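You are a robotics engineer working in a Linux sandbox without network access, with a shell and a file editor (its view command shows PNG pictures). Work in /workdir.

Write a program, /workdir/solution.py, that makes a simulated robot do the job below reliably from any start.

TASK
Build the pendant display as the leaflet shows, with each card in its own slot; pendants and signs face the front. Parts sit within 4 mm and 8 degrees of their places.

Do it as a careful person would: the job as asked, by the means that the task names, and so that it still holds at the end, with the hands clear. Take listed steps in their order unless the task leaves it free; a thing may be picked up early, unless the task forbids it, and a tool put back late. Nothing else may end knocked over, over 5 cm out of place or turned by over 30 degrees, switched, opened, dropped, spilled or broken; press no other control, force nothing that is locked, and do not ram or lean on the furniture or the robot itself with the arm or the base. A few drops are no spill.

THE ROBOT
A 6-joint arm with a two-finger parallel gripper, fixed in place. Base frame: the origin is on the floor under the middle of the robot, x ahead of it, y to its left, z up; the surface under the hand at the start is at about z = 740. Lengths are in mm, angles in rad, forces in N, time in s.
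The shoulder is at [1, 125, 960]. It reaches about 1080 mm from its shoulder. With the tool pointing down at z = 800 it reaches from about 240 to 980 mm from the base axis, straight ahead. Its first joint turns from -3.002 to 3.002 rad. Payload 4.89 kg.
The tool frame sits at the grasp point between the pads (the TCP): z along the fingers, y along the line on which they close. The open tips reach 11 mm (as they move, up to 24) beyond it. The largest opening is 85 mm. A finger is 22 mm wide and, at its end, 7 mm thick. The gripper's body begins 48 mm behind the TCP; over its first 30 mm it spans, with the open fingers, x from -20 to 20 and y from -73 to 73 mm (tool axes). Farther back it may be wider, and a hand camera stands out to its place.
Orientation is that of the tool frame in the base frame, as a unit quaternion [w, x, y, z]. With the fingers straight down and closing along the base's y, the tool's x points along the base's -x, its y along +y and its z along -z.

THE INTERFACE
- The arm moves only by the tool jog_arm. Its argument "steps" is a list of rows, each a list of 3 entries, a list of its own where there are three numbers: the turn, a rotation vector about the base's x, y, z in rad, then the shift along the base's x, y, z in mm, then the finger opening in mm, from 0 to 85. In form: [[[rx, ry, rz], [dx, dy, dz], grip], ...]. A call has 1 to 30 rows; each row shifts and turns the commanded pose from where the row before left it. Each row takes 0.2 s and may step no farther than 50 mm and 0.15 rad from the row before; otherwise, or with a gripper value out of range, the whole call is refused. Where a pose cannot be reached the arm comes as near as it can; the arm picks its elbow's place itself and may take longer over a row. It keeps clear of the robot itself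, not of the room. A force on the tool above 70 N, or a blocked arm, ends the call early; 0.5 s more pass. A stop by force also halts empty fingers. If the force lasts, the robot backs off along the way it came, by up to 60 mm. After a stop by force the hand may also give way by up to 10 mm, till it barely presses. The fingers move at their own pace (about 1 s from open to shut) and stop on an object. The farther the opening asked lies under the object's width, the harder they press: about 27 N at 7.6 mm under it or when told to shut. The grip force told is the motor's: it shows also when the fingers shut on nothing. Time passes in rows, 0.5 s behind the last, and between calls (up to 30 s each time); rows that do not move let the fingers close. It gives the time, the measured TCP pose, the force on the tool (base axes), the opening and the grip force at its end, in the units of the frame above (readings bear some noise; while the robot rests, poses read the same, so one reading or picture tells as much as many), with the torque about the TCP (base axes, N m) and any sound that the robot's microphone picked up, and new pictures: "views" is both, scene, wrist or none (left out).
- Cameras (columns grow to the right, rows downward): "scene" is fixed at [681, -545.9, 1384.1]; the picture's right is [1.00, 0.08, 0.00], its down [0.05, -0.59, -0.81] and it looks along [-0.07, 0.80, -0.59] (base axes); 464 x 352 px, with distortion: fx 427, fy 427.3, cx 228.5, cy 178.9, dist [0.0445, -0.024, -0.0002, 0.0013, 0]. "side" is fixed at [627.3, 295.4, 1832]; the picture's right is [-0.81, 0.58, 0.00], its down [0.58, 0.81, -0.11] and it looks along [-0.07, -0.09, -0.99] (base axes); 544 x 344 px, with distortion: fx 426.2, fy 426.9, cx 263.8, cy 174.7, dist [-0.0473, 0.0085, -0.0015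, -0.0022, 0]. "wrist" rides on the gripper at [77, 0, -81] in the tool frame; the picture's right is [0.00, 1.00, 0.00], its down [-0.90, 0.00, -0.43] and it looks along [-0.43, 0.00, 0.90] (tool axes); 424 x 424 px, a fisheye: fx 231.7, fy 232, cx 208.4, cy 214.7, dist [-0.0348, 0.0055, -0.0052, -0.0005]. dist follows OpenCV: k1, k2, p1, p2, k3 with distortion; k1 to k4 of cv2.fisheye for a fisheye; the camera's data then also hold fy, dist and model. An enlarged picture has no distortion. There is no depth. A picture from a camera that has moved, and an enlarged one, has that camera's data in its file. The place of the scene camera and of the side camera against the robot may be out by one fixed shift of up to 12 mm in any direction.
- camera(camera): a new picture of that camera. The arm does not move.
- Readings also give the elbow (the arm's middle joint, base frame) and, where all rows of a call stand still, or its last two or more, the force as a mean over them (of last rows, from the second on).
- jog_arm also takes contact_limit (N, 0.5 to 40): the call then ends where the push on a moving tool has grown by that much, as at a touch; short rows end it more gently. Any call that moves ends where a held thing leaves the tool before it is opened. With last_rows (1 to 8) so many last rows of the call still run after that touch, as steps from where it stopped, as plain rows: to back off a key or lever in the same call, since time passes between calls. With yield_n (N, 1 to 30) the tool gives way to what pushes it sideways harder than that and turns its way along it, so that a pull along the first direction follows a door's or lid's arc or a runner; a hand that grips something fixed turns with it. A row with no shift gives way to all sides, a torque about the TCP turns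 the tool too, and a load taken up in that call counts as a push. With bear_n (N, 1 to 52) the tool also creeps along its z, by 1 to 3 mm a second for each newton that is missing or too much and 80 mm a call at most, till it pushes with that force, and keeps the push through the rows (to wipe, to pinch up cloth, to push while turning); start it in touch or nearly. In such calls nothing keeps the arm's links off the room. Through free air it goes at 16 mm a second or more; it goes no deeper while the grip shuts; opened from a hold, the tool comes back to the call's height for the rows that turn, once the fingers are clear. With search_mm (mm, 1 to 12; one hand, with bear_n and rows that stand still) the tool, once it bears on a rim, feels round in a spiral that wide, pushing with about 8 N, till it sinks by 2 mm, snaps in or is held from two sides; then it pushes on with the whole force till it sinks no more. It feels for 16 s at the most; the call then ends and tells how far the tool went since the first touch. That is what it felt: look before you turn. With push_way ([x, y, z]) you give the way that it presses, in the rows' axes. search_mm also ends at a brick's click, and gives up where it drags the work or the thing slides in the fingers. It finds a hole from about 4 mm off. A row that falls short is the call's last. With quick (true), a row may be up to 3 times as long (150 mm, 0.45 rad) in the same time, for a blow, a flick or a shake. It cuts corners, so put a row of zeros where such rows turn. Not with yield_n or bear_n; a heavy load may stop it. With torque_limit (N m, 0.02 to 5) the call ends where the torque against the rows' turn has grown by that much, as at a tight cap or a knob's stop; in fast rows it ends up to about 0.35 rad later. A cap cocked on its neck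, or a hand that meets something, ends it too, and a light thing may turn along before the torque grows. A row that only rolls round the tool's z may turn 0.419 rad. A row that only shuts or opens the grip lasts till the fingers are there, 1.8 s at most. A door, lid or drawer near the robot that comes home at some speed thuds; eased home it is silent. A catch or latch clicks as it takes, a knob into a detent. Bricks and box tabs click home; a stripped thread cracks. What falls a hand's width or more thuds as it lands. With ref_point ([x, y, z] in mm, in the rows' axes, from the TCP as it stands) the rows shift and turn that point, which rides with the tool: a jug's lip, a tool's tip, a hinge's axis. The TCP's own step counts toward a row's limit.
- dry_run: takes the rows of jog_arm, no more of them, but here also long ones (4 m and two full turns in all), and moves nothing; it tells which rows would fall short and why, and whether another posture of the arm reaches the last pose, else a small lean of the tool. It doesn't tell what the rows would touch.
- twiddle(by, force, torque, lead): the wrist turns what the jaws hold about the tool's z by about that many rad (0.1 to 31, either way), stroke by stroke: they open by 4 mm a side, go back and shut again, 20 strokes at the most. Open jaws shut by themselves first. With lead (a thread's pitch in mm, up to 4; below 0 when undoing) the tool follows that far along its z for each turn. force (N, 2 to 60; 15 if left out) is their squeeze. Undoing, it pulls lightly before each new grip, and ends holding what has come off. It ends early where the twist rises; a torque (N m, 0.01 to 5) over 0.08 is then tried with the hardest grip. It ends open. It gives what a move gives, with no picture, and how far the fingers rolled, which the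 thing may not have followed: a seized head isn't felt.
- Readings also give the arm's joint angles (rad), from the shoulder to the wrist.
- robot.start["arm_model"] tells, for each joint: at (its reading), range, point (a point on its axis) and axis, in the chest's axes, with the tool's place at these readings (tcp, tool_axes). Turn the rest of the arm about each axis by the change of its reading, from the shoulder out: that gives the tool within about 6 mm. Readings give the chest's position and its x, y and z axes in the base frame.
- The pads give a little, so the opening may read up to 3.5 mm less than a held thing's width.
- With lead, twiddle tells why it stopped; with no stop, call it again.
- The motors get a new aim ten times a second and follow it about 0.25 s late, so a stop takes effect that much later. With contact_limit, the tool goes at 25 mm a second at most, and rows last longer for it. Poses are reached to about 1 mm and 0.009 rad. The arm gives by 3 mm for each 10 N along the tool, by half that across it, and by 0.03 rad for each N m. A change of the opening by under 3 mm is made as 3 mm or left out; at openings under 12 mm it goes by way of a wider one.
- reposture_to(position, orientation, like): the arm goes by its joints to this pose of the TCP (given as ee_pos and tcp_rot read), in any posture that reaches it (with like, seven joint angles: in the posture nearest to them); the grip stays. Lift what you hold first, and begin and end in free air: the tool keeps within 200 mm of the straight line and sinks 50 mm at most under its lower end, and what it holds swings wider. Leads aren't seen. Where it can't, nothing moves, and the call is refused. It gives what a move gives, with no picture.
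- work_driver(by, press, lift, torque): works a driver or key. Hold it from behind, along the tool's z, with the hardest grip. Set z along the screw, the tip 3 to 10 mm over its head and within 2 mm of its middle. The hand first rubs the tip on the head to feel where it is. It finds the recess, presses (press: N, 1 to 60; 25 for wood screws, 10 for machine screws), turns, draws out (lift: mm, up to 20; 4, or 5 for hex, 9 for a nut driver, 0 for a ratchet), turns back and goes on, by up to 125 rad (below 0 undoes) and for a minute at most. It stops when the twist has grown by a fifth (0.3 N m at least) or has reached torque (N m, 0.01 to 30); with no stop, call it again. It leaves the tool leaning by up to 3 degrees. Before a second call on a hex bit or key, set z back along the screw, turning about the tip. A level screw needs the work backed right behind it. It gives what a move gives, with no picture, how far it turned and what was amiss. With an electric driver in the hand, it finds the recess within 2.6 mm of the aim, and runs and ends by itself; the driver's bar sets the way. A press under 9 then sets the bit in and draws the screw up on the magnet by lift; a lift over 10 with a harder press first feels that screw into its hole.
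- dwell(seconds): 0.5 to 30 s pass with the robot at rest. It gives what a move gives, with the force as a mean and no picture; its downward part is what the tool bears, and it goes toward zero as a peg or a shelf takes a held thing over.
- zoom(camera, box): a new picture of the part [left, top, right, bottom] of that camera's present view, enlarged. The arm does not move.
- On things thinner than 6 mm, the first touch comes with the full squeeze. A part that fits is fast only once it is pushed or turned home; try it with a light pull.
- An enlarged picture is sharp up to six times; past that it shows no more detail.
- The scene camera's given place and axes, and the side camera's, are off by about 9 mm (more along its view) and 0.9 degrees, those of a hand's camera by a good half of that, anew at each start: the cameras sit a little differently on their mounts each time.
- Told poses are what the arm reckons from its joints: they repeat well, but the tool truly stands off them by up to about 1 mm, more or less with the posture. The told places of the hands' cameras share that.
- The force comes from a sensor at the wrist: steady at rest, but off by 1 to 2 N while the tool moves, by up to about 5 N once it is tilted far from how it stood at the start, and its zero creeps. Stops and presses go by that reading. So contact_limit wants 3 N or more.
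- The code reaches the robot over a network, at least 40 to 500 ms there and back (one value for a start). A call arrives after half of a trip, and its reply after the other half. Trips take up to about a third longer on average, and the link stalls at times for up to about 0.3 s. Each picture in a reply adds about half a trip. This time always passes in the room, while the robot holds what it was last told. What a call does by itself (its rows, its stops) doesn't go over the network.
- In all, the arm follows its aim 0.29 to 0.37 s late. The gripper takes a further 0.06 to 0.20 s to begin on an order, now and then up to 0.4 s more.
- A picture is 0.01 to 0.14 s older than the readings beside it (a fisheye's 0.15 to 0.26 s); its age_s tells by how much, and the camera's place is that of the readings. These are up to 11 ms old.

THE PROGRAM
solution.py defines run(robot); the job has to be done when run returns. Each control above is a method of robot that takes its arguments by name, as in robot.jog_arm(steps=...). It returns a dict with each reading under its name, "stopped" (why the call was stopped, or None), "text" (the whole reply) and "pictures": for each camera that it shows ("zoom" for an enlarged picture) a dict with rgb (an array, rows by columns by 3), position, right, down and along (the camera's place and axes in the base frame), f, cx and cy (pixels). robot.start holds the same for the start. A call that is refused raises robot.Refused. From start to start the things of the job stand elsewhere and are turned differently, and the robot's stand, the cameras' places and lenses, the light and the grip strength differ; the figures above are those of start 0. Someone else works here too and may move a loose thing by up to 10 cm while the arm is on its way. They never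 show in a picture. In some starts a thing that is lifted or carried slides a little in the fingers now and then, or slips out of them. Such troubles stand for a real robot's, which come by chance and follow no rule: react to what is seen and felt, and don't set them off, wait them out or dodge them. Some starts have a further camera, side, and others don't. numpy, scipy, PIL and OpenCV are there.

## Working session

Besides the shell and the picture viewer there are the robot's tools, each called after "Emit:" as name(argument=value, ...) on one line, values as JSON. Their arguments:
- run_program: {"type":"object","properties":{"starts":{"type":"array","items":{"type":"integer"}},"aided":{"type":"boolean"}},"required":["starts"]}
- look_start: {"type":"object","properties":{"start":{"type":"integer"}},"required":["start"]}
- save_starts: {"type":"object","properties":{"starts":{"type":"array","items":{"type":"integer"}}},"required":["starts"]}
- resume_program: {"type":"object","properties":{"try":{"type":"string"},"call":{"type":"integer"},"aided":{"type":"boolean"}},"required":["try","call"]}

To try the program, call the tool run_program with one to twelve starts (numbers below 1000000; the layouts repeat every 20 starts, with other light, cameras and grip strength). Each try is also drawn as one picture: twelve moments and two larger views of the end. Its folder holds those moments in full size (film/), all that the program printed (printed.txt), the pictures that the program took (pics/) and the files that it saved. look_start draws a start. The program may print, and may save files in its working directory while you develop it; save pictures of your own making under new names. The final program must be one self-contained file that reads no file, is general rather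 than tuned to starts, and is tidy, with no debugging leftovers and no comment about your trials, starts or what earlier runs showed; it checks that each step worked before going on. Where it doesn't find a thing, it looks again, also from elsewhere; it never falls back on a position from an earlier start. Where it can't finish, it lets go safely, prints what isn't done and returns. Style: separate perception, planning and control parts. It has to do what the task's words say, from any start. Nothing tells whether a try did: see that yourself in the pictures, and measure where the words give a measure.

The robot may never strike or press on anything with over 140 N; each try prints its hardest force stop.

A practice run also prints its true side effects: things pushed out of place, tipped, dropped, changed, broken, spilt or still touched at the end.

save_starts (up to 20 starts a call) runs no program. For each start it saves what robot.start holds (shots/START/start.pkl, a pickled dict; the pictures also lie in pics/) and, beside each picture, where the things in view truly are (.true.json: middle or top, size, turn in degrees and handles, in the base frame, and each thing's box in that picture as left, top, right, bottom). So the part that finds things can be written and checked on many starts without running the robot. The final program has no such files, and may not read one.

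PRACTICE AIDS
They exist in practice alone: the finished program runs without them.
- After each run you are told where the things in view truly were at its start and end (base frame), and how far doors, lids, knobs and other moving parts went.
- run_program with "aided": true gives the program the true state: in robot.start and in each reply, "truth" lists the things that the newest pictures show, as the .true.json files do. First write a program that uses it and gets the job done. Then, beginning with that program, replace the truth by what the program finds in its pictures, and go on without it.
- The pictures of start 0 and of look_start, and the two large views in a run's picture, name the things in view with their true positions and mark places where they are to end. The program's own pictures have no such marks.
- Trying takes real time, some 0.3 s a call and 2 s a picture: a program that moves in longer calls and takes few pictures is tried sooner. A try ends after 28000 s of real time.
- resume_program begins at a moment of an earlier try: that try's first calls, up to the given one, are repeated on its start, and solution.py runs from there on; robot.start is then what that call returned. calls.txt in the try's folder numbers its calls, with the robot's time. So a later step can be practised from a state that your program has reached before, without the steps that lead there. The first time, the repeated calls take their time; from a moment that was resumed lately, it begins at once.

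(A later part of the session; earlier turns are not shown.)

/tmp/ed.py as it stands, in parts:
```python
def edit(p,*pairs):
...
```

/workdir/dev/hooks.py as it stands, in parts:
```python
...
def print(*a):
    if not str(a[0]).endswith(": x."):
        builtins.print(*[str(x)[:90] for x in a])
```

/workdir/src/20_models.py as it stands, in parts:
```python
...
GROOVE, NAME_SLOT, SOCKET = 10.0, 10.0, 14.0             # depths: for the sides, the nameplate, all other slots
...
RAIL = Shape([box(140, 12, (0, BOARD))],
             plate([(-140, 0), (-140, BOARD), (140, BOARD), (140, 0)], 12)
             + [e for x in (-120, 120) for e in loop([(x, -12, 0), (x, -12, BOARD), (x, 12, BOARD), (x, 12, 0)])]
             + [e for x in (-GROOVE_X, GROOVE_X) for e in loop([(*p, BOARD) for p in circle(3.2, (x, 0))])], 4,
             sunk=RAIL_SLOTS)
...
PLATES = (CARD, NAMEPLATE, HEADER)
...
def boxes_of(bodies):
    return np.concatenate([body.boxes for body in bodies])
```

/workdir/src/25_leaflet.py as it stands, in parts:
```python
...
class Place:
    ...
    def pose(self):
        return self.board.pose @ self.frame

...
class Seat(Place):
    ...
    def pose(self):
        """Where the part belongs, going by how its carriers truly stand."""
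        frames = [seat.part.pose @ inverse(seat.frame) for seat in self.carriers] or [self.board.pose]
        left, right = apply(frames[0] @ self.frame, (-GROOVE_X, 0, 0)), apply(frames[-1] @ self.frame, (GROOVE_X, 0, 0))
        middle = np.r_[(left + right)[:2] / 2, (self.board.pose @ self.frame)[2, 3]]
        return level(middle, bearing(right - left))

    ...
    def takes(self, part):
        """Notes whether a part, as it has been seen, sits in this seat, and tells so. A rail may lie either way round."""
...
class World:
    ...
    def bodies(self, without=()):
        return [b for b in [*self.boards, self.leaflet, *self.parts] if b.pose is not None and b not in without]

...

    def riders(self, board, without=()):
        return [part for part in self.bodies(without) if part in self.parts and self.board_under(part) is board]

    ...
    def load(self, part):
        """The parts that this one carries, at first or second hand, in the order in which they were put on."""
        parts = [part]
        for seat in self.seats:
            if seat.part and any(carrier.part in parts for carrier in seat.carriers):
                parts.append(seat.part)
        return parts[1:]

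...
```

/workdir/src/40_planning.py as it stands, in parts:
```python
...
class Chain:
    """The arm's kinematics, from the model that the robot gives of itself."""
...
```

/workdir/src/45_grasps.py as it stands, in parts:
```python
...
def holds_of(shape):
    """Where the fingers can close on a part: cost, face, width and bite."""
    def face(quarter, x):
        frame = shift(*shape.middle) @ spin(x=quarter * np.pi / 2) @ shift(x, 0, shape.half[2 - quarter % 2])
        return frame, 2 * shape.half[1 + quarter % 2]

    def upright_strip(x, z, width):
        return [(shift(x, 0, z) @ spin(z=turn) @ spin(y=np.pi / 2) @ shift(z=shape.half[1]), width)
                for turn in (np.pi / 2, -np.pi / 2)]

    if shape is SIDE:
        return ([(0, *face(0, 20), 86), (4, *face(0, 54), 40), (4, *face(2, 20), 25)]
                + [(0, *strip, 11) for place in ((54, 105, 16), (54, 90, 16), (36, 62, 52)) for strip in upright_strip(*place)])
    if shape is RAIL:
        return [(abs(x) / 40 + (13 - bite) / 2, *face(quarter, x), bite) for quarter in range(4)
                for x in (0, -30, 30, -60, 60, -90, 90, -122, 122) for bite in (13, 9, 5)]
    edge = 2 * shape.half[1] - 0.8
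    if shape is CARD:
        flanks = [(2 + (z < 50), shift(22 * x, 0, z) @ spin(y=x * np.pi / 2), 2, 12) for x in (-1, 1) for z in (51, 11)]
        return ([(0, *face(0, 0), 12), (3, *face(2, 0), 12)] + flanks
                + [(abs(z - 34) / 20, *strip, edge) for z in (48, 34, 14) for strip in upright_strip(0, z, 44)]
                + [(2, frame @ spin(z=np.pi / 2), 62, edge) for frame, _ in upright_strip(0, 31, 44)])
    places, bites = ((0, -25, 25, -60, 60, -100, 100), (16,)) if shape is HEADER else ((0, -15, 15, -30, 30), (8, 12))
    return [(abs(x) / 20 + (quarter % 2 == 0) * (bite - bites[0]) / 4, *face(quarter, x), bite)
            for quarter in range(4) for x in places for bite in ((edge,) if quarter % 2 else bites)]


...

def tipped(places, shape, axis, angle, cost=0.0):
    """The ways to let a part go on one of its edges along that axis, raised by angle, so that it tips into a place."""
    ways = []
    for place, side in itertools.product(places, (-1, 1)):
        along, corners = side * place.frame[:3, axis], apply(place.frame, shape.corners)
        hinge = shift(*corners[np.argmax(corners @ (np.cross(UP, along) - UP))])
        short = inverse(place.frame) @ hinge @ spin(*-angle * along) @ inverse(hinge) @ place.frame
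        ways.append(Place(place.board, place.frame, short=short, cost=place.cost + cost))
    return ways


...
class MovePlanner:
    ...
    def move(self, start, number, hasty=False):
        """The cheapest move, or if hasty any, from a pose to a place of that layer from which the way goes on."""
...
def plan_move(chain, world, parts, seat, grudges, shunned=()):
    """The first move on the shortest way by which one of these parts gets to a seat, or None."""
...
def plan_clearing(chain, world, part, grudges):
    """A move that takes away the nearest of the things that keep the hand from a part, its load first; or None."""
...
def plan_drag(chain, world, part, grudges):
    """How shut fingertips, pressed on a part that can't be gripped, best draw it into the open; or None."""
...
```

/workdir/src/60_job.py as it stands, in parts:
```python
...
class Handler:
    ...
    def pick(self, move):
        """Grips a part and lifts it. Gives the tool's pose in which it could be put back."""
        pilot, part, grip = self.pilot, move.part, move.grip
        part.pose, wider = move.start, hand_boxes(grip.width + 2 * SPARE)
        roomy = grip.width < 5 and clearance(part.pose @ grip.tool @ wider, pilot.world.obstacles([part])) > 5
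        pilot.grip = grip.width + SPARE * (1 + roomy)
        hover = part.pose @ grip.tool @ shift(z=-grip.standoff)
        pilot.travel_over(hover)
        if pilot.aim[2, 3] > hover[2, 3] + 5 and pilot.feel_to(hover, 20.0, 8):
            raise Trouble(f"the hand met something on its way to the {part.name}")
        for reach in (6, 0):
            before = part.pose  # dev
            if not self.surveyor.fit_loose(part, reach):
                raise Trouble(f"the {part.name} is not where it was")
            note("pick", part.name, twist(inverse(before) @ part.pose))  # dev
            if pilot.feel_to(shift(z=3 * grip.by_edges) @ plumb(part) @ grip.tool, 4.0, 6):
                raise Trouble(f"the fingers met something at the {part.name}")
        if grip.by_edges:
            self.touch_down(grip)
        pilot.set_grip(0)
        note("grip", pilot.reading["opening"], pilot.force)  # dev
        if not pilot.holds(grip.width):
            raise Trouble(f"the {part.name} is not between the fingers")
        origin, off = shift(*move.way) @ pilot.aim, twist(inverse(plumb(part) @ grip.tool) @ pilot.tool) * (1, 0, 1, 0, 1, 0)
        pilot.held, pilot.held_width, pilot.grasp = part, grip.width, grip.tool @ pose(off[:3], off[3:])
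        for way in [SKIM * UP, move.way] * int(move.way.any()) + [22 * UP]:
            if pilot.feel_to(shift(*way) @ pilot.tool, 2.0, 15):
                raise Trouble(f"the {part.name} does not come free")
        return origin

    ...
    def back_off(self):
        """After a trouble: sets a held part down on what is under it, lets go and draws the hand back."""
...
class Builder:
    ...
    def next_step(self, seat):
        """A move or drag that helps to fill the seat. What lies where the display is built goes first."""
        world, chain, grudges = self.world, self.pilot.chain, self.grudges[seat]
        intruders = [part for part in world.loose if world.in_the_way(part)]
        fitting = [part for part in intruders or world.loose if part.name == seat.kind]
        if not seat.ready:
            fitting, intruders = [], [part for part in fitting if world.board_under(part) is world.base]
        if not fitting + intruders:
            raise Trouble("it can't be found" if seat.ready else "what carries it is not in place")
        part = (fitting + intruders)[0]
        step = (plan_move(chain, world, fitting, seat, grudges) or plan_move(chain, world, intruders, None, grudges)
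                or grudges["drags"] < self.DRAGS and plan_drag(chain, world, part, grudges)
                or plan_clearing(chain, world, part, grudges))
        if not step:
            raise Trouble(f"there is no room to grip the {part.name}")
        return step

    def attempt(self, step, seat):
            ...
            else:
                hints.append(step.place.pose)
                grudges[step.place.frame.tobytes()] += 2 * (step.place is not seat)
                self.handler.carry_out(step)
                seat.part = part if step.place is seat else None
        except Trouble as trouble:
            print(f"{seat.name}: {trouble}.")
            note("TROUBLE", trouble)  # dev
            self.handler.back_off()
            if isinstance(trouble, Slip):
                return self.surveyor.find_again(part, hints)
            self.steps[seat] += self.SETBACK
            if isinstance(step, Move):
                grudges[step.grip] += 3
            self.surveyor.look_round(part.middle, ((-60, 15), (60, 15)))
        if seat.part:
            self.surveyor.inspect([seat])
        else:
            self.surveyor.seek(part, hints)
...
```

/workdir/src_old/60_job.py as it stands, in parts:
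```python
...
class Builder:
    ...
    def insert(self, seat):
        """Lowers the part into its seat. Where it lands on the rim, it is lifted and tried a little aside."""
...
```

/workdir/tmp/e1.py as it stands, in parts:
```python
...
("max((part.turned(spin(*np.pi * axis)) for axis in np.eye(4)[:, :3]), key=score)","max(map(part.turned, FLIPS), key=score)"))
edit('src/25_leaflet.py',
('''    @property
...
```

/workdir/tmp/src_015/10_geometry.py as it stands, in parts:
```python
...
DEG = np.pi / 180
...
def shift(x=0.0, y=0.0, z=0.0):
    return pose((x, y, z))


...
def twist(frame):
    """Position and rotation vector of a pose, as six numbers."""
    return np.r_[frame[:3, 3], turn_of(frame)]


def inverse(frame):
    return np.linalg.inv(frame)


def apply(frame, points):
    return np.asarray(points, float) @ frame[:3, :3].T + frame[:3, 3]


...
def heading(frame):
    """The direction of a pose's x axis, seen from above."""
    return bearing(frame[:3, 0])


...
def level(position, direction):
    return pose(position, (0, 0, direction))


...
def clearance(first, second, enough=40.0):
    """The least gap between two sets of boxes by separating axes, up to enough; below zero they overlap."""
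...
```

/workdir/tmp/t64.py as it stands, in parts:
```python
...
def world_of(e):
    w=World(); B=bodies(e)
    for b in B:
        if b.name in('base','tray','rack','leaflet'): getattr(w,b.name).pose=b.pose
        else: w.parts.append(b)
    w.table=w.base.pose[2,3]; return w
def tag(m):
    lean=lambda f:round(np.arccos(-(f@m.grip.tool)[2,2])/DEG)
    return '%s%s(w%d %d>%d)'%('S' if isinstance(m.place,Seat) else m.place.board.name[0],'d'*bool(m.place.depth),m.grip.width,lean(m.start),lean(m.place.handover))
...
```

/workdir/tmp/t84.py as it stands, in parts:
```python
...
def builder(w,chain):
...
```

View /workdir/tmp/a.png

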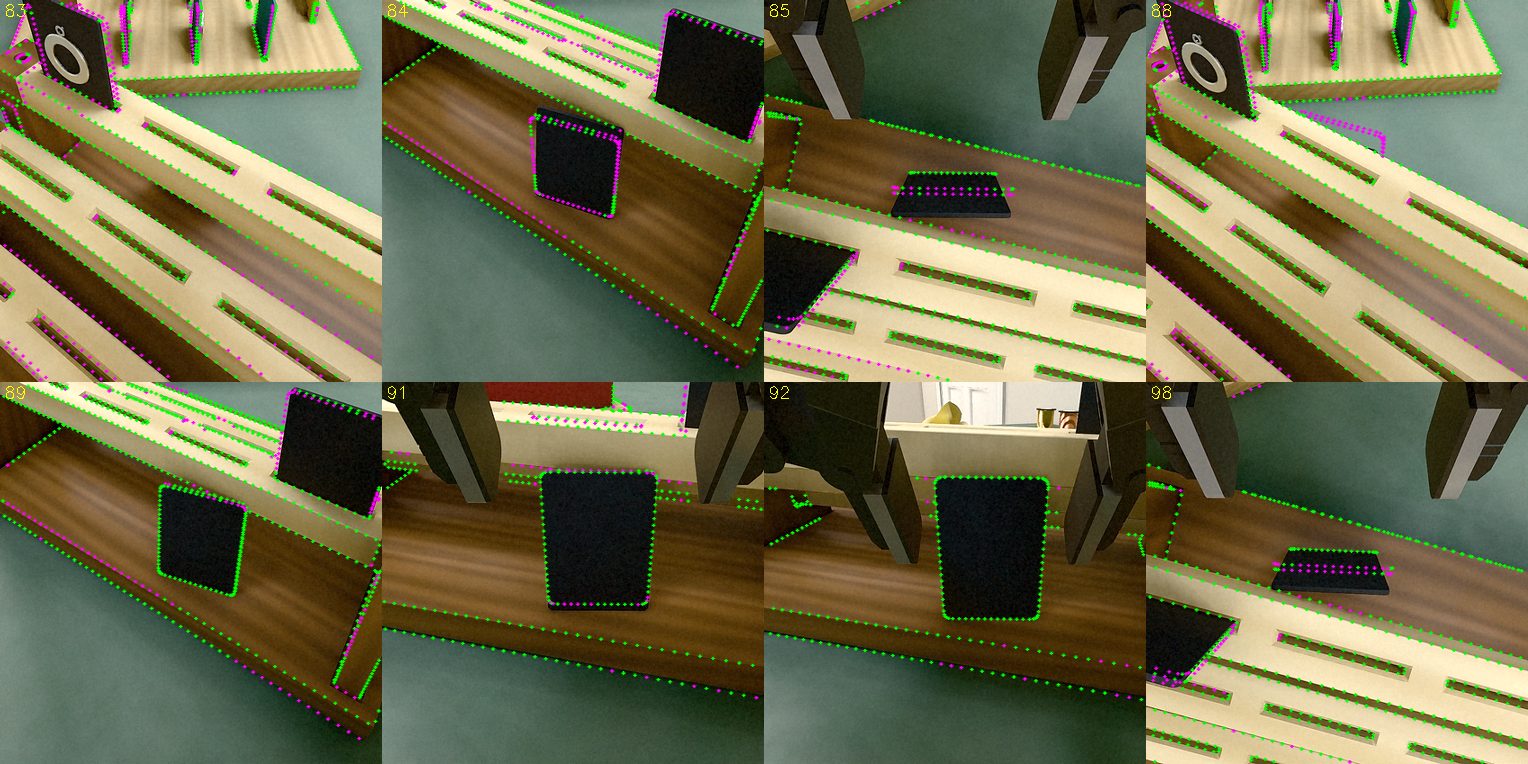

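```bash
cd /workdir; cat src/37_hunting.py; grep -n "plumb" src/*.py
```

```text
# ======================================================================
# Perception: finding a part that has fallen, whichever way it lies
# ======================================================================

PART_TINTS = {"side": [MATERIALS["dark"], (0.8, -1.6, -1.0)], "rail": [MATERIALS["cream"]],
              "header": [MATERIALS["red"], MATERIALS["paper"]],
              "nameplate": [BRASS, (0.5, -1.2, 0.6), (0.4, -0.3, -1.4)],
              "black": [(0.2, 0.2, -1.5)], "teal": [CARD_TINTS["teal"]], "white": [(0.35, -0.04, 0.6), (0.35, -0.1, -0.2)]}


def strange_clues(view, part, scene):
    """Per pixel, what the known things don't explain: the edges, and how much the colour is the part's."""
    def likeness(seen):
        misses = (seen[..., None, :] - np.array(PART_TINTS[part.name.split()[0]])) / (0.28, 0.6, 0.6)
        return np.exp(-0.5 * (misses ** 2).sum(-1)).max(-1)

    seen, labels = tints(view.smooth, view.table_colour), np.zeros(view.free.shape, np.uint8)
    scene = sorted(scene, key=lambda body: body.corners[:, 2].max() * (body.shape is not LEAFLET))
    for number, body in enumerate(scene):
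        view.paint(labels, inverse(view.camera) @ body.boxes, number + 1)
    expected = np.zeros((len(scene) + 1, 3))
    for number in np.unique(labels[view.free & (labels > 0)]):
        expected[number] = np.median(seen[view.free & (labels == number)], 0)
    change = seen - expected[labels]
    change[..., 2] *= np.where(change[..., 2] < 0, 0.4, 1.0)
    known = np.maximum(np.exp(-0.5 * ((change / (0.15, 0.3, 0.22)) ** 2).sum(-1)), likeness(expected)[labels])
    if part.shape is SIDE:
        known[np.array([False] + [body.shape in (BASE, SIDE) for body in scene])[labels]] = 1
    explained = cv2.morphologyEx(labels, cv2.MORPH_GRADIENT, np.ones((3, 3), np.uint8))
    for body in scene:
        radius = max(2, round(2.6 * view.focal[0] / np.linalg.norm(view.camera[:3, 3] - body.middle)))
        for pixel in view.project(apply(body.pose, Trace(view, body, scene).points)):
            cv2.circle(explained, np.rint(pixel).astype(int).tolist(), radius, 1, -1)
    own = likeness(seen)
    weight = np.array([1] + [0.3 if body.shape is LEAFLET else 1 for body in scene])[labels] * view.free * (explained == 0)
    edge_weight = weight * (0.3 + 0.7 * cv2.dilate(np.float32(own), np.ones((5, 5), np.uint8)))
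    colour = np.float32(own * (1 - known) * weight)
    colour = np.maximum(colour - cv2.GaussianBlur(colour, (0, 0), 30), 0) - 0.3 * (1 - own) * weight
    return np.float32(view.edges * edge_weight[..., None]), np.float32(colour)


def settle(views, part, scene):
    """Fits a part that may lie any way, and gives its support."""
    if part.shape.half[0] > 100:
        search(views, part, scene, np.array([26, 0, 0, 0, 0, 0]), 1.3)
    refine(views, {part: (2, 2, 2, 0.05, 0.05, 0.05)}, scene, blurs=(2.5, 1.5, 1.0, 0.7, 0.5, 0.35))
    return support(views, part, scene)


def fit_fallen(views, part, scene):
    """Fits a part whose pose is roughly known. Gives the support and the fitted part.

    A rail may have rolled over, and its long edges fit in many places; but it can't be sunk into anything solid.
    """
    solids = [body for body in scene if body.shape not in (LEAFLET, *PLATES)]
    ground = np.concatenate([boxes_of(solids), [solids[0].pose @ box(3000, 3000, (-100, 0))]])
    spans = [(4, 4, 4, 0.13 * (part.shape is CARD), 0, 0)] + [(4, 10, 10, 0.27, 0.03, 0)] * (part.shape is RAIL)
    fits = []
    for span, quarter in itertools.product(spans, range(4 if part.shape is RAIL else 1)):
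        guess = part.at(part.turned(spin(x=quarter * np.pi / 2)))
        search(views, guess, scene, np.array(span), 2.0)
        fit = settle(views, guess, scene)
        fits.append((fit + 0.05 * min(clearance(guess.boxes, ground) + 3, 0) * (part.shape is RAIL), guess))
    return max(fits, key=lambda fit: fit[0])


class Room:
    """How far each spot near a place is from the known things; inside them, that is below zero."""

    CELL = 4.0

    def __init__(self, bodies, place, reach, table):
        boxes = boxes_of(bodies)
        self.origin = np.array([place[0] - reach, place[1] - reach, table - 5 * self.CELL])
        self.size = np.ceil(np.array([2 * reach, 2 * reach, 240]) / self.CELL).astype(int)
        grid = np.float32(np.moveaxis(np.indices(self.size), 0, -1) * self.CELL + self.origin)
        self.gaps = np.minimum(grid[..., 2] - table, 20)
        for solid, corners in zip(boxes, corners_of(boxes)):
            near = tuple(map(slice, self.cells(corners.min(0) - 20), self.cells(corners.max(0) + 20) + 1))
            half = np.linalg.norm(solid[:3, :3], axis=0)
            gaps = ((np.abs(apply(inverse(solid), grid[near])) - 1) * half).max(-1)
            self.gaps[near] = np.minimum(self.gaps[near], gaps)
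        for body, depth in itertools.product(bodies, np.arange(0, SOCKET, 3)):
            slots = apply(body.pose, body.shape.points[body.shape.depths > 0] - depth * UP)
            self.gaps[tuple(self.cells(slots).T)] = 0

    def cells(self, points):
        return np.clip(np.rint((points - self.origin) / self.CELL), 0, self.size - 1).astype(int)

    def gaps_at(self, points):
        return self.gaps[tuple(np.moveaxis(self.cells(points), -1, 0))]

    def oddness(self, points):
        """How far each set of points is from resting on something: sunk into it, or afloat."""
        gaps = self.gaps_at(points)
        return 0.3 * np.maximum(-gaps - 2, 0).mean(1) + 0.02 * np.maximum(gaps.min(1) - 6, 0)


class Hunt:
    """A search by many guesses, each of which climbs towards what the pictures show."""

    def __init__(self, views, part, scene, table, spread):
        self.views, self.part, self.scene, self.table, self.spread = views, part, scene, table, spread
        shape = part.shape
        self.clues = [strange_clues(view, part, scene) for view in views]
        self.room = Room(scene, part.middle, 2.5 * spread + 150, table)
        self.random = np.random.default_rng(len(views))
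        self.half = shape.half
        inner = self.random.uniform(np.maximum(shape.low, -120), np.minimum(shape.high, 120), (400, 3))
        inside = np.any([(np.abs(apply(inverse(b), inner)) < 1).all(1) for b in shape.boxes], 0)
        order = self.random.permutation(np.flatnonzero((shape.depths == 0) & (shape.radii == 0)))
        self.inner, self.rims = inner[inside] - shape.middle, shape.points[order] - shape.middle
        self.tangents = shape.tangents[order]

    def rate(self, turns, middles, count, cell):
        """How well each guess fits, going by that many points on its edges and in its body."""
        points = np.r_[self.inner[:count], self.rims[:count], self.rims[:count] + self.tangents[:count]]
        faces = self.half.prod() / self.half
        clues = []
        for view, images in zip(self.views, self.clues):
            scale = view.focal[0] / np.linalg.norm(view.camera[:3, 3] - middles.mean(0))
            clues.append([cv2.GaussianBlur(image, (0, 0), max(0.5 * cell * scale, 0.5)) for image in images])
        scores = []
        for first in range(0, len(turns), 10000):
            axes, places = turns[first:first + 10000], middles[first:first + 10000]
            placed, score = points @ axes.transpose(0, 2, 1) + places[:, None], 0
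            for view, (edges, colour) in zip(self.views, clues):
                inner, rims, ahead = np.split(view.lens(np.float32(apply(inverse(view.camera), placed))), 3, 1)
                area = np.abs(np.einsum("ni,nij->nj", unit(places - view.camera[:3, 3]), axes)) @ faces / faces.max()
                score += view.sample(inner, colour).mean(1) * np.sqrt(area)
                score -= (view.sample(rims, edges) * doubled(unit(ahead - rims))).sum(2).mean(1) * (1.5 + cell / 3)
            astray = ((places - self.part.middle)[:, :2] ** 2).sum(1) / self.spread ** 2
            scores.append(score / len(self.views) - self.room.oddness(placed[:, :2 * count]) - 0.05 * astray)
        return np.concatenate(scores)

    def likely_spots(self, count):
        """Spots near where the part was last, mostly those that show its colour from all sides."""
        places = self.random.normal(self.part.middle, 1.6 * self.spread, (600, 500, 3))
        places[..., 2] = self.table + self.random.exponential(50, places.shape[:2])
        colour = np.mean([view.sample(view.project(places), clue[1]) for view, clue in zip(self.views, self.clues)], 0)
        weights = ((np.maximum(colour, 0) + 0.03) ** 3 * (self.room.gaps_at(places) > -3)).ravel().astype(float)
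        return self.random.choice(places.reshape(-1, 3), count, p=weights / weights.sum())

    def guesses(self, count):
        """Poses in which the part may have come to rest."""
        def mostly(usual, chance, other):
            return np.where(self.random.random(count) < chance, usual, other)

        anyhow = self.random.uniform(-np.pi, np.pi, (3, count))
        quarters = self.random.integers(4, size=(2, count)) * np.pi / 2
        tumbled = mostly(quarters[0] * (self.part.shape in (SIDE, CARD)), 0.6, anyhow[1] / 2)
        angles = [mostly(self.random.normal(heading(self.part.pose), 0.4, count), 0.5, anyhow[0]),
                  mostly(mostly(0, 0.5, self.random.normal(0, 0.2, count)), 0.75, tumbled),
                  mostly(quarters[1], 0.65, anyhow[2])]
        turns = Rotation.from_euler("ZYX", np.transpose(angles)).as_matrix()
        middles = self.likely_spots(count) - np.einsum("nij,nj->ni", turns, self.random.choice(self.inner, count))
        middles[::3] = self.random.normal(self.part.middle, self.spread, middles[::3].shape)
        lowest = (turns[:, 2] @ (self.part.shape.corners - self.part.shape.middle).T).min(1)
        middles[:, 2] = self.table - lowest + mostly(mostly(0, 0.5, BOARD), 0.75, self.random.uniform(0, 110, count))
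        return turns, middles

    def climb(self, turns, middles, cell, tries=30):
        """Replaces each guess by the best of some near it. Gives the new guesses and their scores."""
        levers = np.hypot(np.roll(self.half, 1), np.roll(self.half, 2))
        moves = self.random.normal(0, cell, (len(turns), tries, 6)) / np.r_[0.7, 0.7, 0.7, 0.7 * levers]
        moves *= self.random.random(moves.shape) < 0.4
        moves[:, 0] = 0
        places = (middles[:, None] + moves[..., :3] @ turns.transpose(0, 2, 1)).reshape(-1, 3)
        axes = np.repeat(turns, tries, 0) @ Rotation.from_rotvec(moves[..., 3:].reshape(-1, 3)).as_matrix()
        scores = self.rate(axes, places, 48, cell).reshape(-1, tries)
        best = scores.argmax(1) + np.arange(len(turns)) * tries
        return axes[best], places[best], scores.max(1)

    def varied(self, turns, middles, scores, count):
        """The best guesses, of which no two lie in nearly the same place."""
        order = np.argsort(-scores)
        cells = np.c_[np.floor(middles / 20), np.rint(1.5 * turns).reshape(-1, 9)]
        firsts = np.unique(cells[order], axis=0, return_index=True)[1]
        best = order[np.sort(firsts)[:count]]
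        return turns[best], middles[best], scores[best]

    def run(self, hints=()):
        """The likeliest poses of the part, the best first; hints are poses that are weighed as well."""
        turns, middles = self.guesses(300000)
        for count, keep in ((8, 25000), (40, 400)):
            turns, middles, scores = self.varied(turns, middles, self.rate(turns, middles, count, 8), keep)
        for cell, keep in ((8, 300), (6, 200), (5, 150), (4, 100), (3, 80), (2, 60), (1.5, 40), (1, 24)):
            for _ in range(3):
                turns, middles, scores = self.climb(turns, middles, cell)
            turns, middles, scores = self.varied(turns, middles, scores, keep)
        frames = [pose(middle, turn_of(turn)) @ shift(*-self.part.shape.middle) for turn, middle in zip(turns, middles)]
        fits = []
        for score, frame in zip(list(scores) + [scores[0]] * len(hints), frames + list(hints)):
            guess = self.part.at(frame)
            fits.append((score + 1.5 * settle(self.views, guess, self.scene), guess))
        note("hunt", [(round(s, 2), g.middle.round().tolist()) for s, g in sorted(fits, key=lambda fit: -fit[0])[:3]])  # dev
        return [guess for _, guess in sorted(fits, key=lambda fit: -fit[0])]
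src/45_grasps.py:66:def plumb(part):
src/45_grasps.py:224:        starts.append((planner, plumb(part)))
src/60_job.py:53:            if pilot.feel_to(shift(z=3 * grip.by_edges) @ plumb(part) @ grip.tool, 4.0, 6):
src/60_job.py:61:        origin, off = shift(*move.way) @ pilot.aim, twist(inverse(plumb(part) @ grip.tool) @ pilot.tool) * (1, 0, 1, 0, 1, 0)
```

```bash
cd /workdir; cat src/30_vision.py
```

```text
# ======================================================================
# Perception: pictures, and fitting the models' edges to them
# ======================================================================

class View:
    """One picture with its camera. mount is how the camera truly sits against its told place."""

    def __init__(self, picture, mount=None, opening=None):
        self.rgb = np.asarray(picture["rgb"], np.float32)
        axes = np.array([picture["right"], picture["down"], picture["along"]], float).T
        self.told = pose(picture["position"], turn_of(axes))
        self.mount = np.eye(4) if mount is None else mount
        self.focal = np.array([picture["f"], picture.get("fy", picture["f"])], float)
        self.centre = np.array([picture["cx"], picture["cy"]]) - 0.5
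        self.dist = np.array(picture.get("dist", np.zeros(5)), float)
        self.fisheye = picture.get("model") == "fisheye"
        self.size = np.array(self.rgb.shape[1::-1])
        self.smooth = cv2.GaussianBlur(self.rgb, (0, 0), 0.7)
        self.floor = 0.25 * np.percentile(self.rgb.mean(2), 80) + 4
        self.free = self.field_of_view(opening)

    @property
    def camera(self):
        return self.told @ self.mount

    @property
    def tool(self):
        return self.told @ inverse(CAMERA_IN_TOOL)

    def lens(self, points):
        """Pixels of points given in the camera's frame."""
        flat, depth, k = points[..., :2], points[..., 2:], self.dist
        if self.fisheye:
            radius = np.linalg.norm(flat, axis=-1, keepdims=True) + 1e-9
            angle = np.minimum(np.arctan2(radius, depth), 1.4)
            square = angle ** 2
            flat = flat / radius * angle * (1 + square * (k[0] + square * (k[1] + square * (k[2] + square * k[3]))))
        else:
            flat = flat / np.maximum(depth, 1.0)
            if k.any():
                square = np.minimum((flat ** 2).sum(-1, keepdims=True), 1.0)
                flat = flat * (1 + square * (k[0] + square * k[1]))
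        return self.centre + self.focal * flat

    def project(self, points):
        return self.lens(apply(inverse(self.camera), points))

    def field_of_view(self, opening, margin=1.0):
        """The pixels that show the room, not the lens's rim or the gripper with a margin in mm round it."""
        free = np.zeros(self.rgb.shape[:2], np.uint8)
        free[2:-2, 2:-2] = 1
        if self.fisheye:
            rows, columns = np.indices(free.shape)
            free[np.hypot(columns - self.centre[0], rows - self.centre[1]) > 0.98 * self.focal[0]] = 0
        if opening is not None:
            boxes = np.concatenate([finger_boxes(opening), [box(22, 46, (-100, -46))]])
            grown = 1 + margin / np.linalg.norm(boxes[:, :3, :3], axis=1)
            boxes[:, :3, :3] *= grown[:, None]
            self.paint(free, inverse(CAMERA_IN_TOOL @ self.mount) @ boxes, 0)
        return free.astype(bool)

    def paint(self, image, boxes, value):
        """Fills the outlines of boxes that are given in the camera's frame."""
        for corners in corners_of(boxes):
            points = np.concatenate([(corners[:, None] * part + corners[None] * (1 - part)).reshape(-1, 3)
                                     for part in (0.25, 0.5)])
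            pixels = np.clip(self.lens(points), -9999, 9999).round().astype(np.int32)
            cv2.fillConvexPoly(image, cv2.convexHull(pixels), value)

    def shows(self, pixels):
        whole = np.clip(np.rint(pixels), 0, self.size - 1).astype(int)
        return self.free[whole[..., 1], whole[..., 0]]

    def hidden(self, points, bodies):
        """Which points lie behind one of the bodies."""
        return rays_hit(self.camera[:3, 3], points, boxes_of(bodies))

    def edges(self):
        return edge_field(self.smooth, self.floor) * self.free[..., None]

    def table_colour(self):
        """The colour of the table, which is the least red of the large surfaces."""
        colours = self.smooth[self.free & (self.smooth[..., 1] > 0.5 * self.floor)] + 2
        redness = colours[:, 0] / colours[:, 1]
        low, high = np.percentile(redness, (5, 30))
        return np.median(colours[(redness >= low) & (redness <= high)], 0)

    def borrow_table_colour(self, whole):
        """An enlarged picture may show no table; it learns its colour from the whole picture of the same view."""
        pixels = np.argwhere(self.free)[None, ::37, ::-1]
        rays = np.dstack([(pixels - self.centre) / self.focal, np.ones(pixels.shape[:2])])
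        own, other = self.sample(pixels)[0], whole.sample(whole.project(apply(self.camera, 300 * rays)))[0]
        self.table_colour = whole.table_colour * np.median((own + 2) / (other + 2), 0)

    def sample(self, pixels, image=None):
        pixels = pixels.astype(np.float32)
        image = self.smooth if image is None else image
        return cv2.remap(image, pixels[..., 0], pixels[..., 1], cv2.INTER_LINEAR, borderMode=cv2.BORDER_REPLICATE)


class Trace:
    """The edge points of one body that one picture should show."""

    def __init__(self, view, body, scene):
        self.view, self.body, shape = view, body, body.shape
        sight = unit(shape.points - apply(inverse(body.pose), view.camera[:3, 3]))
        across = np.cross(shape.tangents, sight)
        points = shape.points + unit(across) * shape.radii[:, None]
        keep = view.shows(view.project(apply(body.pose, points))) & (np.linalg.norm(across, axis=1) > 0.2)
        raised = points + shape.depths[:, None] * UP
        keep[keep] = ~view.hidden(apply(body.pose, raised[keep]), [body] + [b for b in scene if b is not body])
        self.points, self.tangents = points[keep], shape.tangents[keep]

    def linearise(self):
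        """Pixels, edge normals, and how the edges move along these with the body's and the camera's pose."""
        view = self.view
        relative = inverse(view.camera) @ self.body.pose
        seen = apply(relative, self.points)
        self.pixels = view.lens(seen)
        slopes = np.stack([(view.lens(seen + 0.1 * e) - self.pixels) / 0.1 for e in np.eye(3)], -1)
        along = unit(np.einsum("nij,nj->ni", slopes, self.tangents @ relative[:3, :3].T))
        self.normals = along[:, ::-1] * [-1, 1]
        pull = np.einsum("ni,nij->nj", self.normals, slopes)
        self.scale = np.linalg.norm(pull, axis=1)
        own = pull @ relative[:3, :3]
        self.by_body = np.hstack([own, np.cross(self.points, own)])
        self.by_camera = -np.hstack([pull, np.cross(seen, pull)])

    def profiles(self, reach):
        """Edge contrast at each whole pixel within reach along the normals."""
        steps = np.arange(-reach - 1, reach + 2)[None, :, None]
        line = self.pixels[:, None] + steps * self.normals[:, None]
        along = self.normals[:, None, ::-1] * [1, -1]
        colours = np.mean([self.view.sample(line + t * along) for t in (-2.4, -1.2, 0, 1.2, 2.4)], 0)
        slope = np.linalg.norm(colours[:, 2:] - colours[:, :-2], axis=2)
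        return slope * self.view.shows(line[:, 1:-1]), colours[:, 1:-1].mean(2) + self.view.floor

    def match(self, blur):
        """For each point the offset of the likeliest edge in the picture, and how distinct that is."""
        spread = np.maximum(blur * self.scale, 1.2)[:, None]
        reach = int(min(2.5 * spread.max(), 40)) + 1
        slope, level = self.profiles(reach)
        left, mid, right = slope[:, :-2], slope[:, 1:-1], slope[:, 2:]
        offsets = np.arange(1 - reach, reach) + 0.5 * (left - right) / np.minimum(left + right - 2 * mid, -1e-6)
        strength = distinct(mid / level[:, 1:-1]) * (mid >= left) * (mid > right)
        best = np.arange(len(mid)), (strength * np.exp(-0.5 * np.minimum((offsets / spread) ** 2, 60))).argmax(1)
        self.offsets, self.spread = np.clip(offsets[best], -reach, reach), spread[:, 0]
        self.strength = strength[best]


def distinct(contrast):
    return contrast ** 2 / (contrast ** 2 + 0.1 ** 2)


def edge_field(colours, floor):
    """At each pixel the doubled direction across the edge there, as long as that edge is distinct."""
    across, down = (cv2.Sobel(colours, cv2.CV_32F, *way, scale=0.25) for way in ((1, 0), (0, 1)))
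    xx, yy, xy = (across ** 2).sum(2), (down ** 2).sum(2), (across * down).sum(2)
    return np.dstack([xx - yy, 2 * xy]) / (xx + yy + (0.1 * (colours.mean(2) + floor)) ** 2)[..., None]


def doubled(normals):
    x, y = normals[..., 0], normals[..., 1]
    return np.stack([x * x - y * y, 2 * x * y], -1)


def search(views, body, scene, spans, cell):
    """Tries a grid of moves up to spans (six numbers, own axes) about the body's middle and takes the best."""
    size = np.abs(body.shape.corners - body.shape.middle).max(0)
    strides = cell / np.r_[1, 1, 1, np.hypot(np.roll(size, 1), np.roll(size, 2))]
    moves = np.array(list(itertools.product(*(np.arange(-n, n + 1) for n in np.rint(spans / strides))))) * strides
    turns = Rotation.from_rotvec(moves[:, 3:]).as_matrix()
    scores = -0.5 * ((moves / np.maximum(spans, 1e-9)) ** 2).sum(1)
    for view in views:
        trace = Trace(view, body, scene)
        if not len(trace.points):
            continue
        trace.linearise()
        field = cv2.GaussianBlur(view.edges, (0, 0), max(0.4 * cell * np.median(trace.scale), 0.5))
        some = slice(0, None, 1 + len(moves) * len(trace.points) // 8000000)
        for batch in (slice(first, first + 2000) for first in range(0, len(moves), 2000)):
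            points = (trace.points[some] - body.shape.middle) @ turns[batch].transpose(0, 2, 1) + moves[batch, None, :3]
            pixels = view.project(apply(body.pose, points + body.shape.middle))
            scores[batch] += some.step * np.einsum("kni,ni->k", view.sample(pixels, field), doubled(trace.normals[some]))
    body.pose = body.turned(pose(*np.split(moves[scores.argmax()], 2)))


def support(views, body, scene):
    """The share of a body's edge points that the pictures bear out, of those that they should show."""
    found = []
    for view in views:
        trace = Trace(view, body, scene)
        if len(trace.points):
            trace.linearise()
            trace.match(0.3)
            found.extend(trace.strength * (np.abs(trace.offsets) < trace.spread))
    return sum(found) / (len(found) + 5)


def refine(views, freedom, scene=(), blurs=(1.5, 1.0, 0.7, 0.5, 0.35, 0.3), mount_freedom=None):
    """Moves bodies onto the pictures' edges, and gives how far each has been moved.

    freedom maps each body to how far it is likely to be off (six numbers, its own axes).
    With mount_freedom the camera's seat is fitted as well, and each arm pose may be off a little.
    """
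    bodies = list(freedom)
    scene = bodies + [b for b in scene if b not in freedom]
    priors = [freedom[b] for b in bodies]
    stands = [] if mount_freedom is None else list(views)
    if stands:
        priors += [mount_freedom] + [(0.2, 0.2, 0.2, 5e-4, 5e-4, 5e-4)] * len(stands)
    weights = 1 / np.maximum(np.concatenate(priors), 1e-7) ** 2
    moved = np.zeros(len(weights))
    for blur in blurs:
        traces = [t for t in (Trace(v, b, scene) for v in views for b in bodies) if len(t.points)]
        for _ in range(2):
            normal, right = np.diag(weights), -weights * moved
            for trace in traces:
                trace.linearise()
                trace.match(blur)
                trust = trace.strength * np.maximum(1 - (trace.offsets / (2.2 * trace.spread)) ** 2, 0) ** 2
                trust = trust / (1.0 + (0.2 * trace.scale) ** 2)
                rows = np.zeros((len(trust), len(priors), 6))
                rows[:, bodies.index(trace.body)] = trace.by_body
                if stands:
                    rows[:, len(bodies)] = rows[:, len(bodies) + 1 + stands.index(trace.view)] = trace.by_camera
                rows = rows.reshape(len(trust), -1)
                normal += rows.T @ (rows * trust[:, None])
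                right += rows.T @ (trust * trace.offsets)
            step = np.linalg.solve(normal, right)
            moved += step
            step = step.reshape(-1, 6)
            for body, change in zip(bodies, step):
                body.pose = body.pose @ pose(change[:3], change[3:])
            for view in stands:
                change = step[len(bodies)] + step[len(bodies) + 1 + stands.index(view)]
                view.mount = view.mount @ pose(change[:3], change[3:])
    return moved.reshape(-1, 6)
```

```bash
cd /workdir; grep -h "pick nameplate" runs/01[789]*/notes.txt | awk '{print $0}' | cut -c1-90 | head -24; python3 - <<'EOF'
import sys; sys.path.insert(0,'dev')
from ed import edit
edit('src/25_leaflet.py',
("""    def riders(self, board, without=()):
""","""    def in_slot(self, part):
        \"\"\"Whether a part reaches into a board or a rail.\"\"\"
        slotted = [body for body in self.bodies([part]) if body in self.boards or body.shape is RAIL]
        return clearance(part.boxes, boxes_of(slotted)) < -3.5

    def plumb(self, part):
        \"\"\"The pose that a part takes when the fingers close on it: a plate that leans in a slot is set straight.\"\"\"
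        lean = (10 if self.in_slot(part) else 4) * DEG
        if part.shape not in PLATES or part.pose[2, 2] < np.cos(lean) or abs(part.pose[2, 0]) > 0.02:
            return part.pose
        return level(apply(part.pose, (0, 0, SOCKET / 2)), heading(part.pose)) @ shift(z=-SOCKET / 2)

    def riders(self, board, without=()):
"""))
edit('src/45_grasps.py',
(("def plumb(part):","def tipped("),""),
("plumb(part)","world.plumb(part)"),
("""                + [(abs(z - 34) / 20, *strip, edge) for z in (48, 34, 14) for strip in upright_strip(0, z, 44)]
""","""                + [(abs(z - 34) / 20 - (bite > edge), *strip, bite)
                   for z in (48, 34, 14) for strip in upright_strip(0, z, 44) for bite in (edge, 9)]
"""))
edit('src/60_job.py',
("@ plumb(part) @ grip.tool, 4.0, 6)","@ plumb(part) @ grip.tool, 4.0, 6)"),
("        pilot, part, grip = self.pilot, move.part, move.grip\n","        pilot, part, grip, plumb = self.pilot, move.part, move.grip, self.pilot.world.plumb\n"),
("""        origin, off = shift(*move.way) @ pilot.aim, twist(inverse(plumb(part) @ grip.tool) @ pilot.tool) * (1, 0, 1, 0, 1, 0)
""","""        origin = shift(*move.way) @ pilot.aim
        off = twist(inverse(plumb(part) @ grip.tool) @ pilot.tool) * (1, 0, 1, 0, 1, 0)
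"""),
(("        step = (plan_move(chain, world, fitting","        if not step:"),"""        drags = grudges["drags"] < self.DRAGS and not world.in_slot(part)
        elusive = part.shape in PLATES and grudges["misses"] > 2 * (grudges["drags"] + 1)
        step = (drags and elusive and plan_drag(chain, world, part, grudges)
                or plan_move(chain, world, fitting, seat, grudges) or plan_move(chain, world, intruders, None, grudges)
                or drags and plan_drag(chain, world, part, grudges) or plan_clearing(chain, world, part, grudges))
"""),
("""            self.handler.back_off()
            if isinstance(trouble, Slip):
""","""            grudges["misses"] += not self.pilot.held
            self.handler.back_off()
            if isinstance(trouble, Slip):
"""))
EOF
dev/build.sh dev/hooks.py; cat > tmp/t85.py <<'EOF'
exec(open('/workdir/tmp/t84.py').read().split("if __name__=='__main__':\n  mode")[0])
L=load('runs/020_start10'); w=world_of(L[90]); chain=Chain(pickle.load(open('shots/10/start.pkl','rb')))
for p in w.parts: any(s.takes(p) for s in w.seats if s.ready and s.kind==p.name)
for p in w.parts: any(s.takes(p) for s in w.seats if s.ready and s.kind==p.name and p not in w.built)
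print([s.name for s in w.seats if s.part])
b=builder(w,chain); seat=w.seats[6]; st=b.next_step(seat); print(tag(st), st.cost, twist(st.grip.tool), st.grip.by_edges, st.way, st.part.pose[2,:3], st.start[2,:3])
EOF
python3 tmp/t85.py
```

```text
[439|147] pick nameplate [ 0.357  1.728  0.059  0.008 -0.     0.002]
[441|148] pick nameplate [ 0.119 -0.028  0.094 -0.005 -0.     0.001]
[445|153] pick nameplate [-0.21  -1.297  0.075 -0.005 -0.     0.004]
[447|154] pick nameplate [-0.025  0.047  0.182  0.    -0.001 -0.002]
[576|206] pick nameplate [-0.536  0.717  0.046  0.003 -0.    -0.   ]
[578|207] pick nameplate [-0.091 -0.214  0.033 -0.004  0.    -0.002]
[413|135] pick nameplate [ 0.983  0.905  0.078 -0.004 -0.    -0.025]
[415|136] pick nameplate [ 0.335  0.403  0.145  0.003 -0.    -0.001]
[411|139] pick nameplate [ 0.262 -1.793 -0.036 -0.005 -0.    -0.001]
[413|140] pick nameplate [ 0.168  0.105 -0.008  0.009 -0.     0.   ]
[740|254] pick nameplate [ 0.267  0.005  0.036 -0.006 -0.     0.002]
[742|255] pick nameplate [ 0.061  0.257  0.242  0.002 -0.    -0.004]
[413|141] pick nameplate [-4.884 -0.359 -0.022 -0.002  0.    -0.026]
[415|142] pick nameplate [-2.632  0.221 -0.061  0.011 -0.    -0.001]
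[472|160] pick nameplate [ 3.852 -0.351 -0.001 -0.01   0.    -0.01 ]
[474|161] pick nameplate [ 0.515 -0.276 -0.004 -0.01   0.    -0.   ]
[517|166] pick nameplate [ 0.838 -0.725  0.117 -0.011 -0.001  0.001]
[519|167] pick nameplate [ 0.064  0.316  0.177  0.009 -0.001 -0.001]
[452|153] pick nameplate [ 2.087 -1.078  0.099 -0.005 -0.     0.   ]
[454|154] pick nameplate [ 0.086  0.288  0.164  0.009 -0.001 -0.   ]
[448|153] pick nameplate [ 0.471 -2.126  0.166 -0.004 -0.001 -0.001]
[450|154] pick nameplate [ 0.159 -0.008  0.196  0.005 -0.001  0.   ]
[475|165] pick nameplate [-0.278 -0.604 -0.144 -0.004  0.001  0.002]
[477|166] pick nameplate [-0.285  0.129 -0.196 -0.001  0.001 -0.001]
2522 solution.py
['left side', 'right side', 'bottom rail', 'middle rail', 'top rail', 'black ring card']
Sd(w44 21>30) 8.945932426565642 [ 0.    20.267 52.95   1.927 -1.927  0.516] True [0. 0. 0.] [-0.     0.152  0.988] [-0.     0.152  0.988]
```

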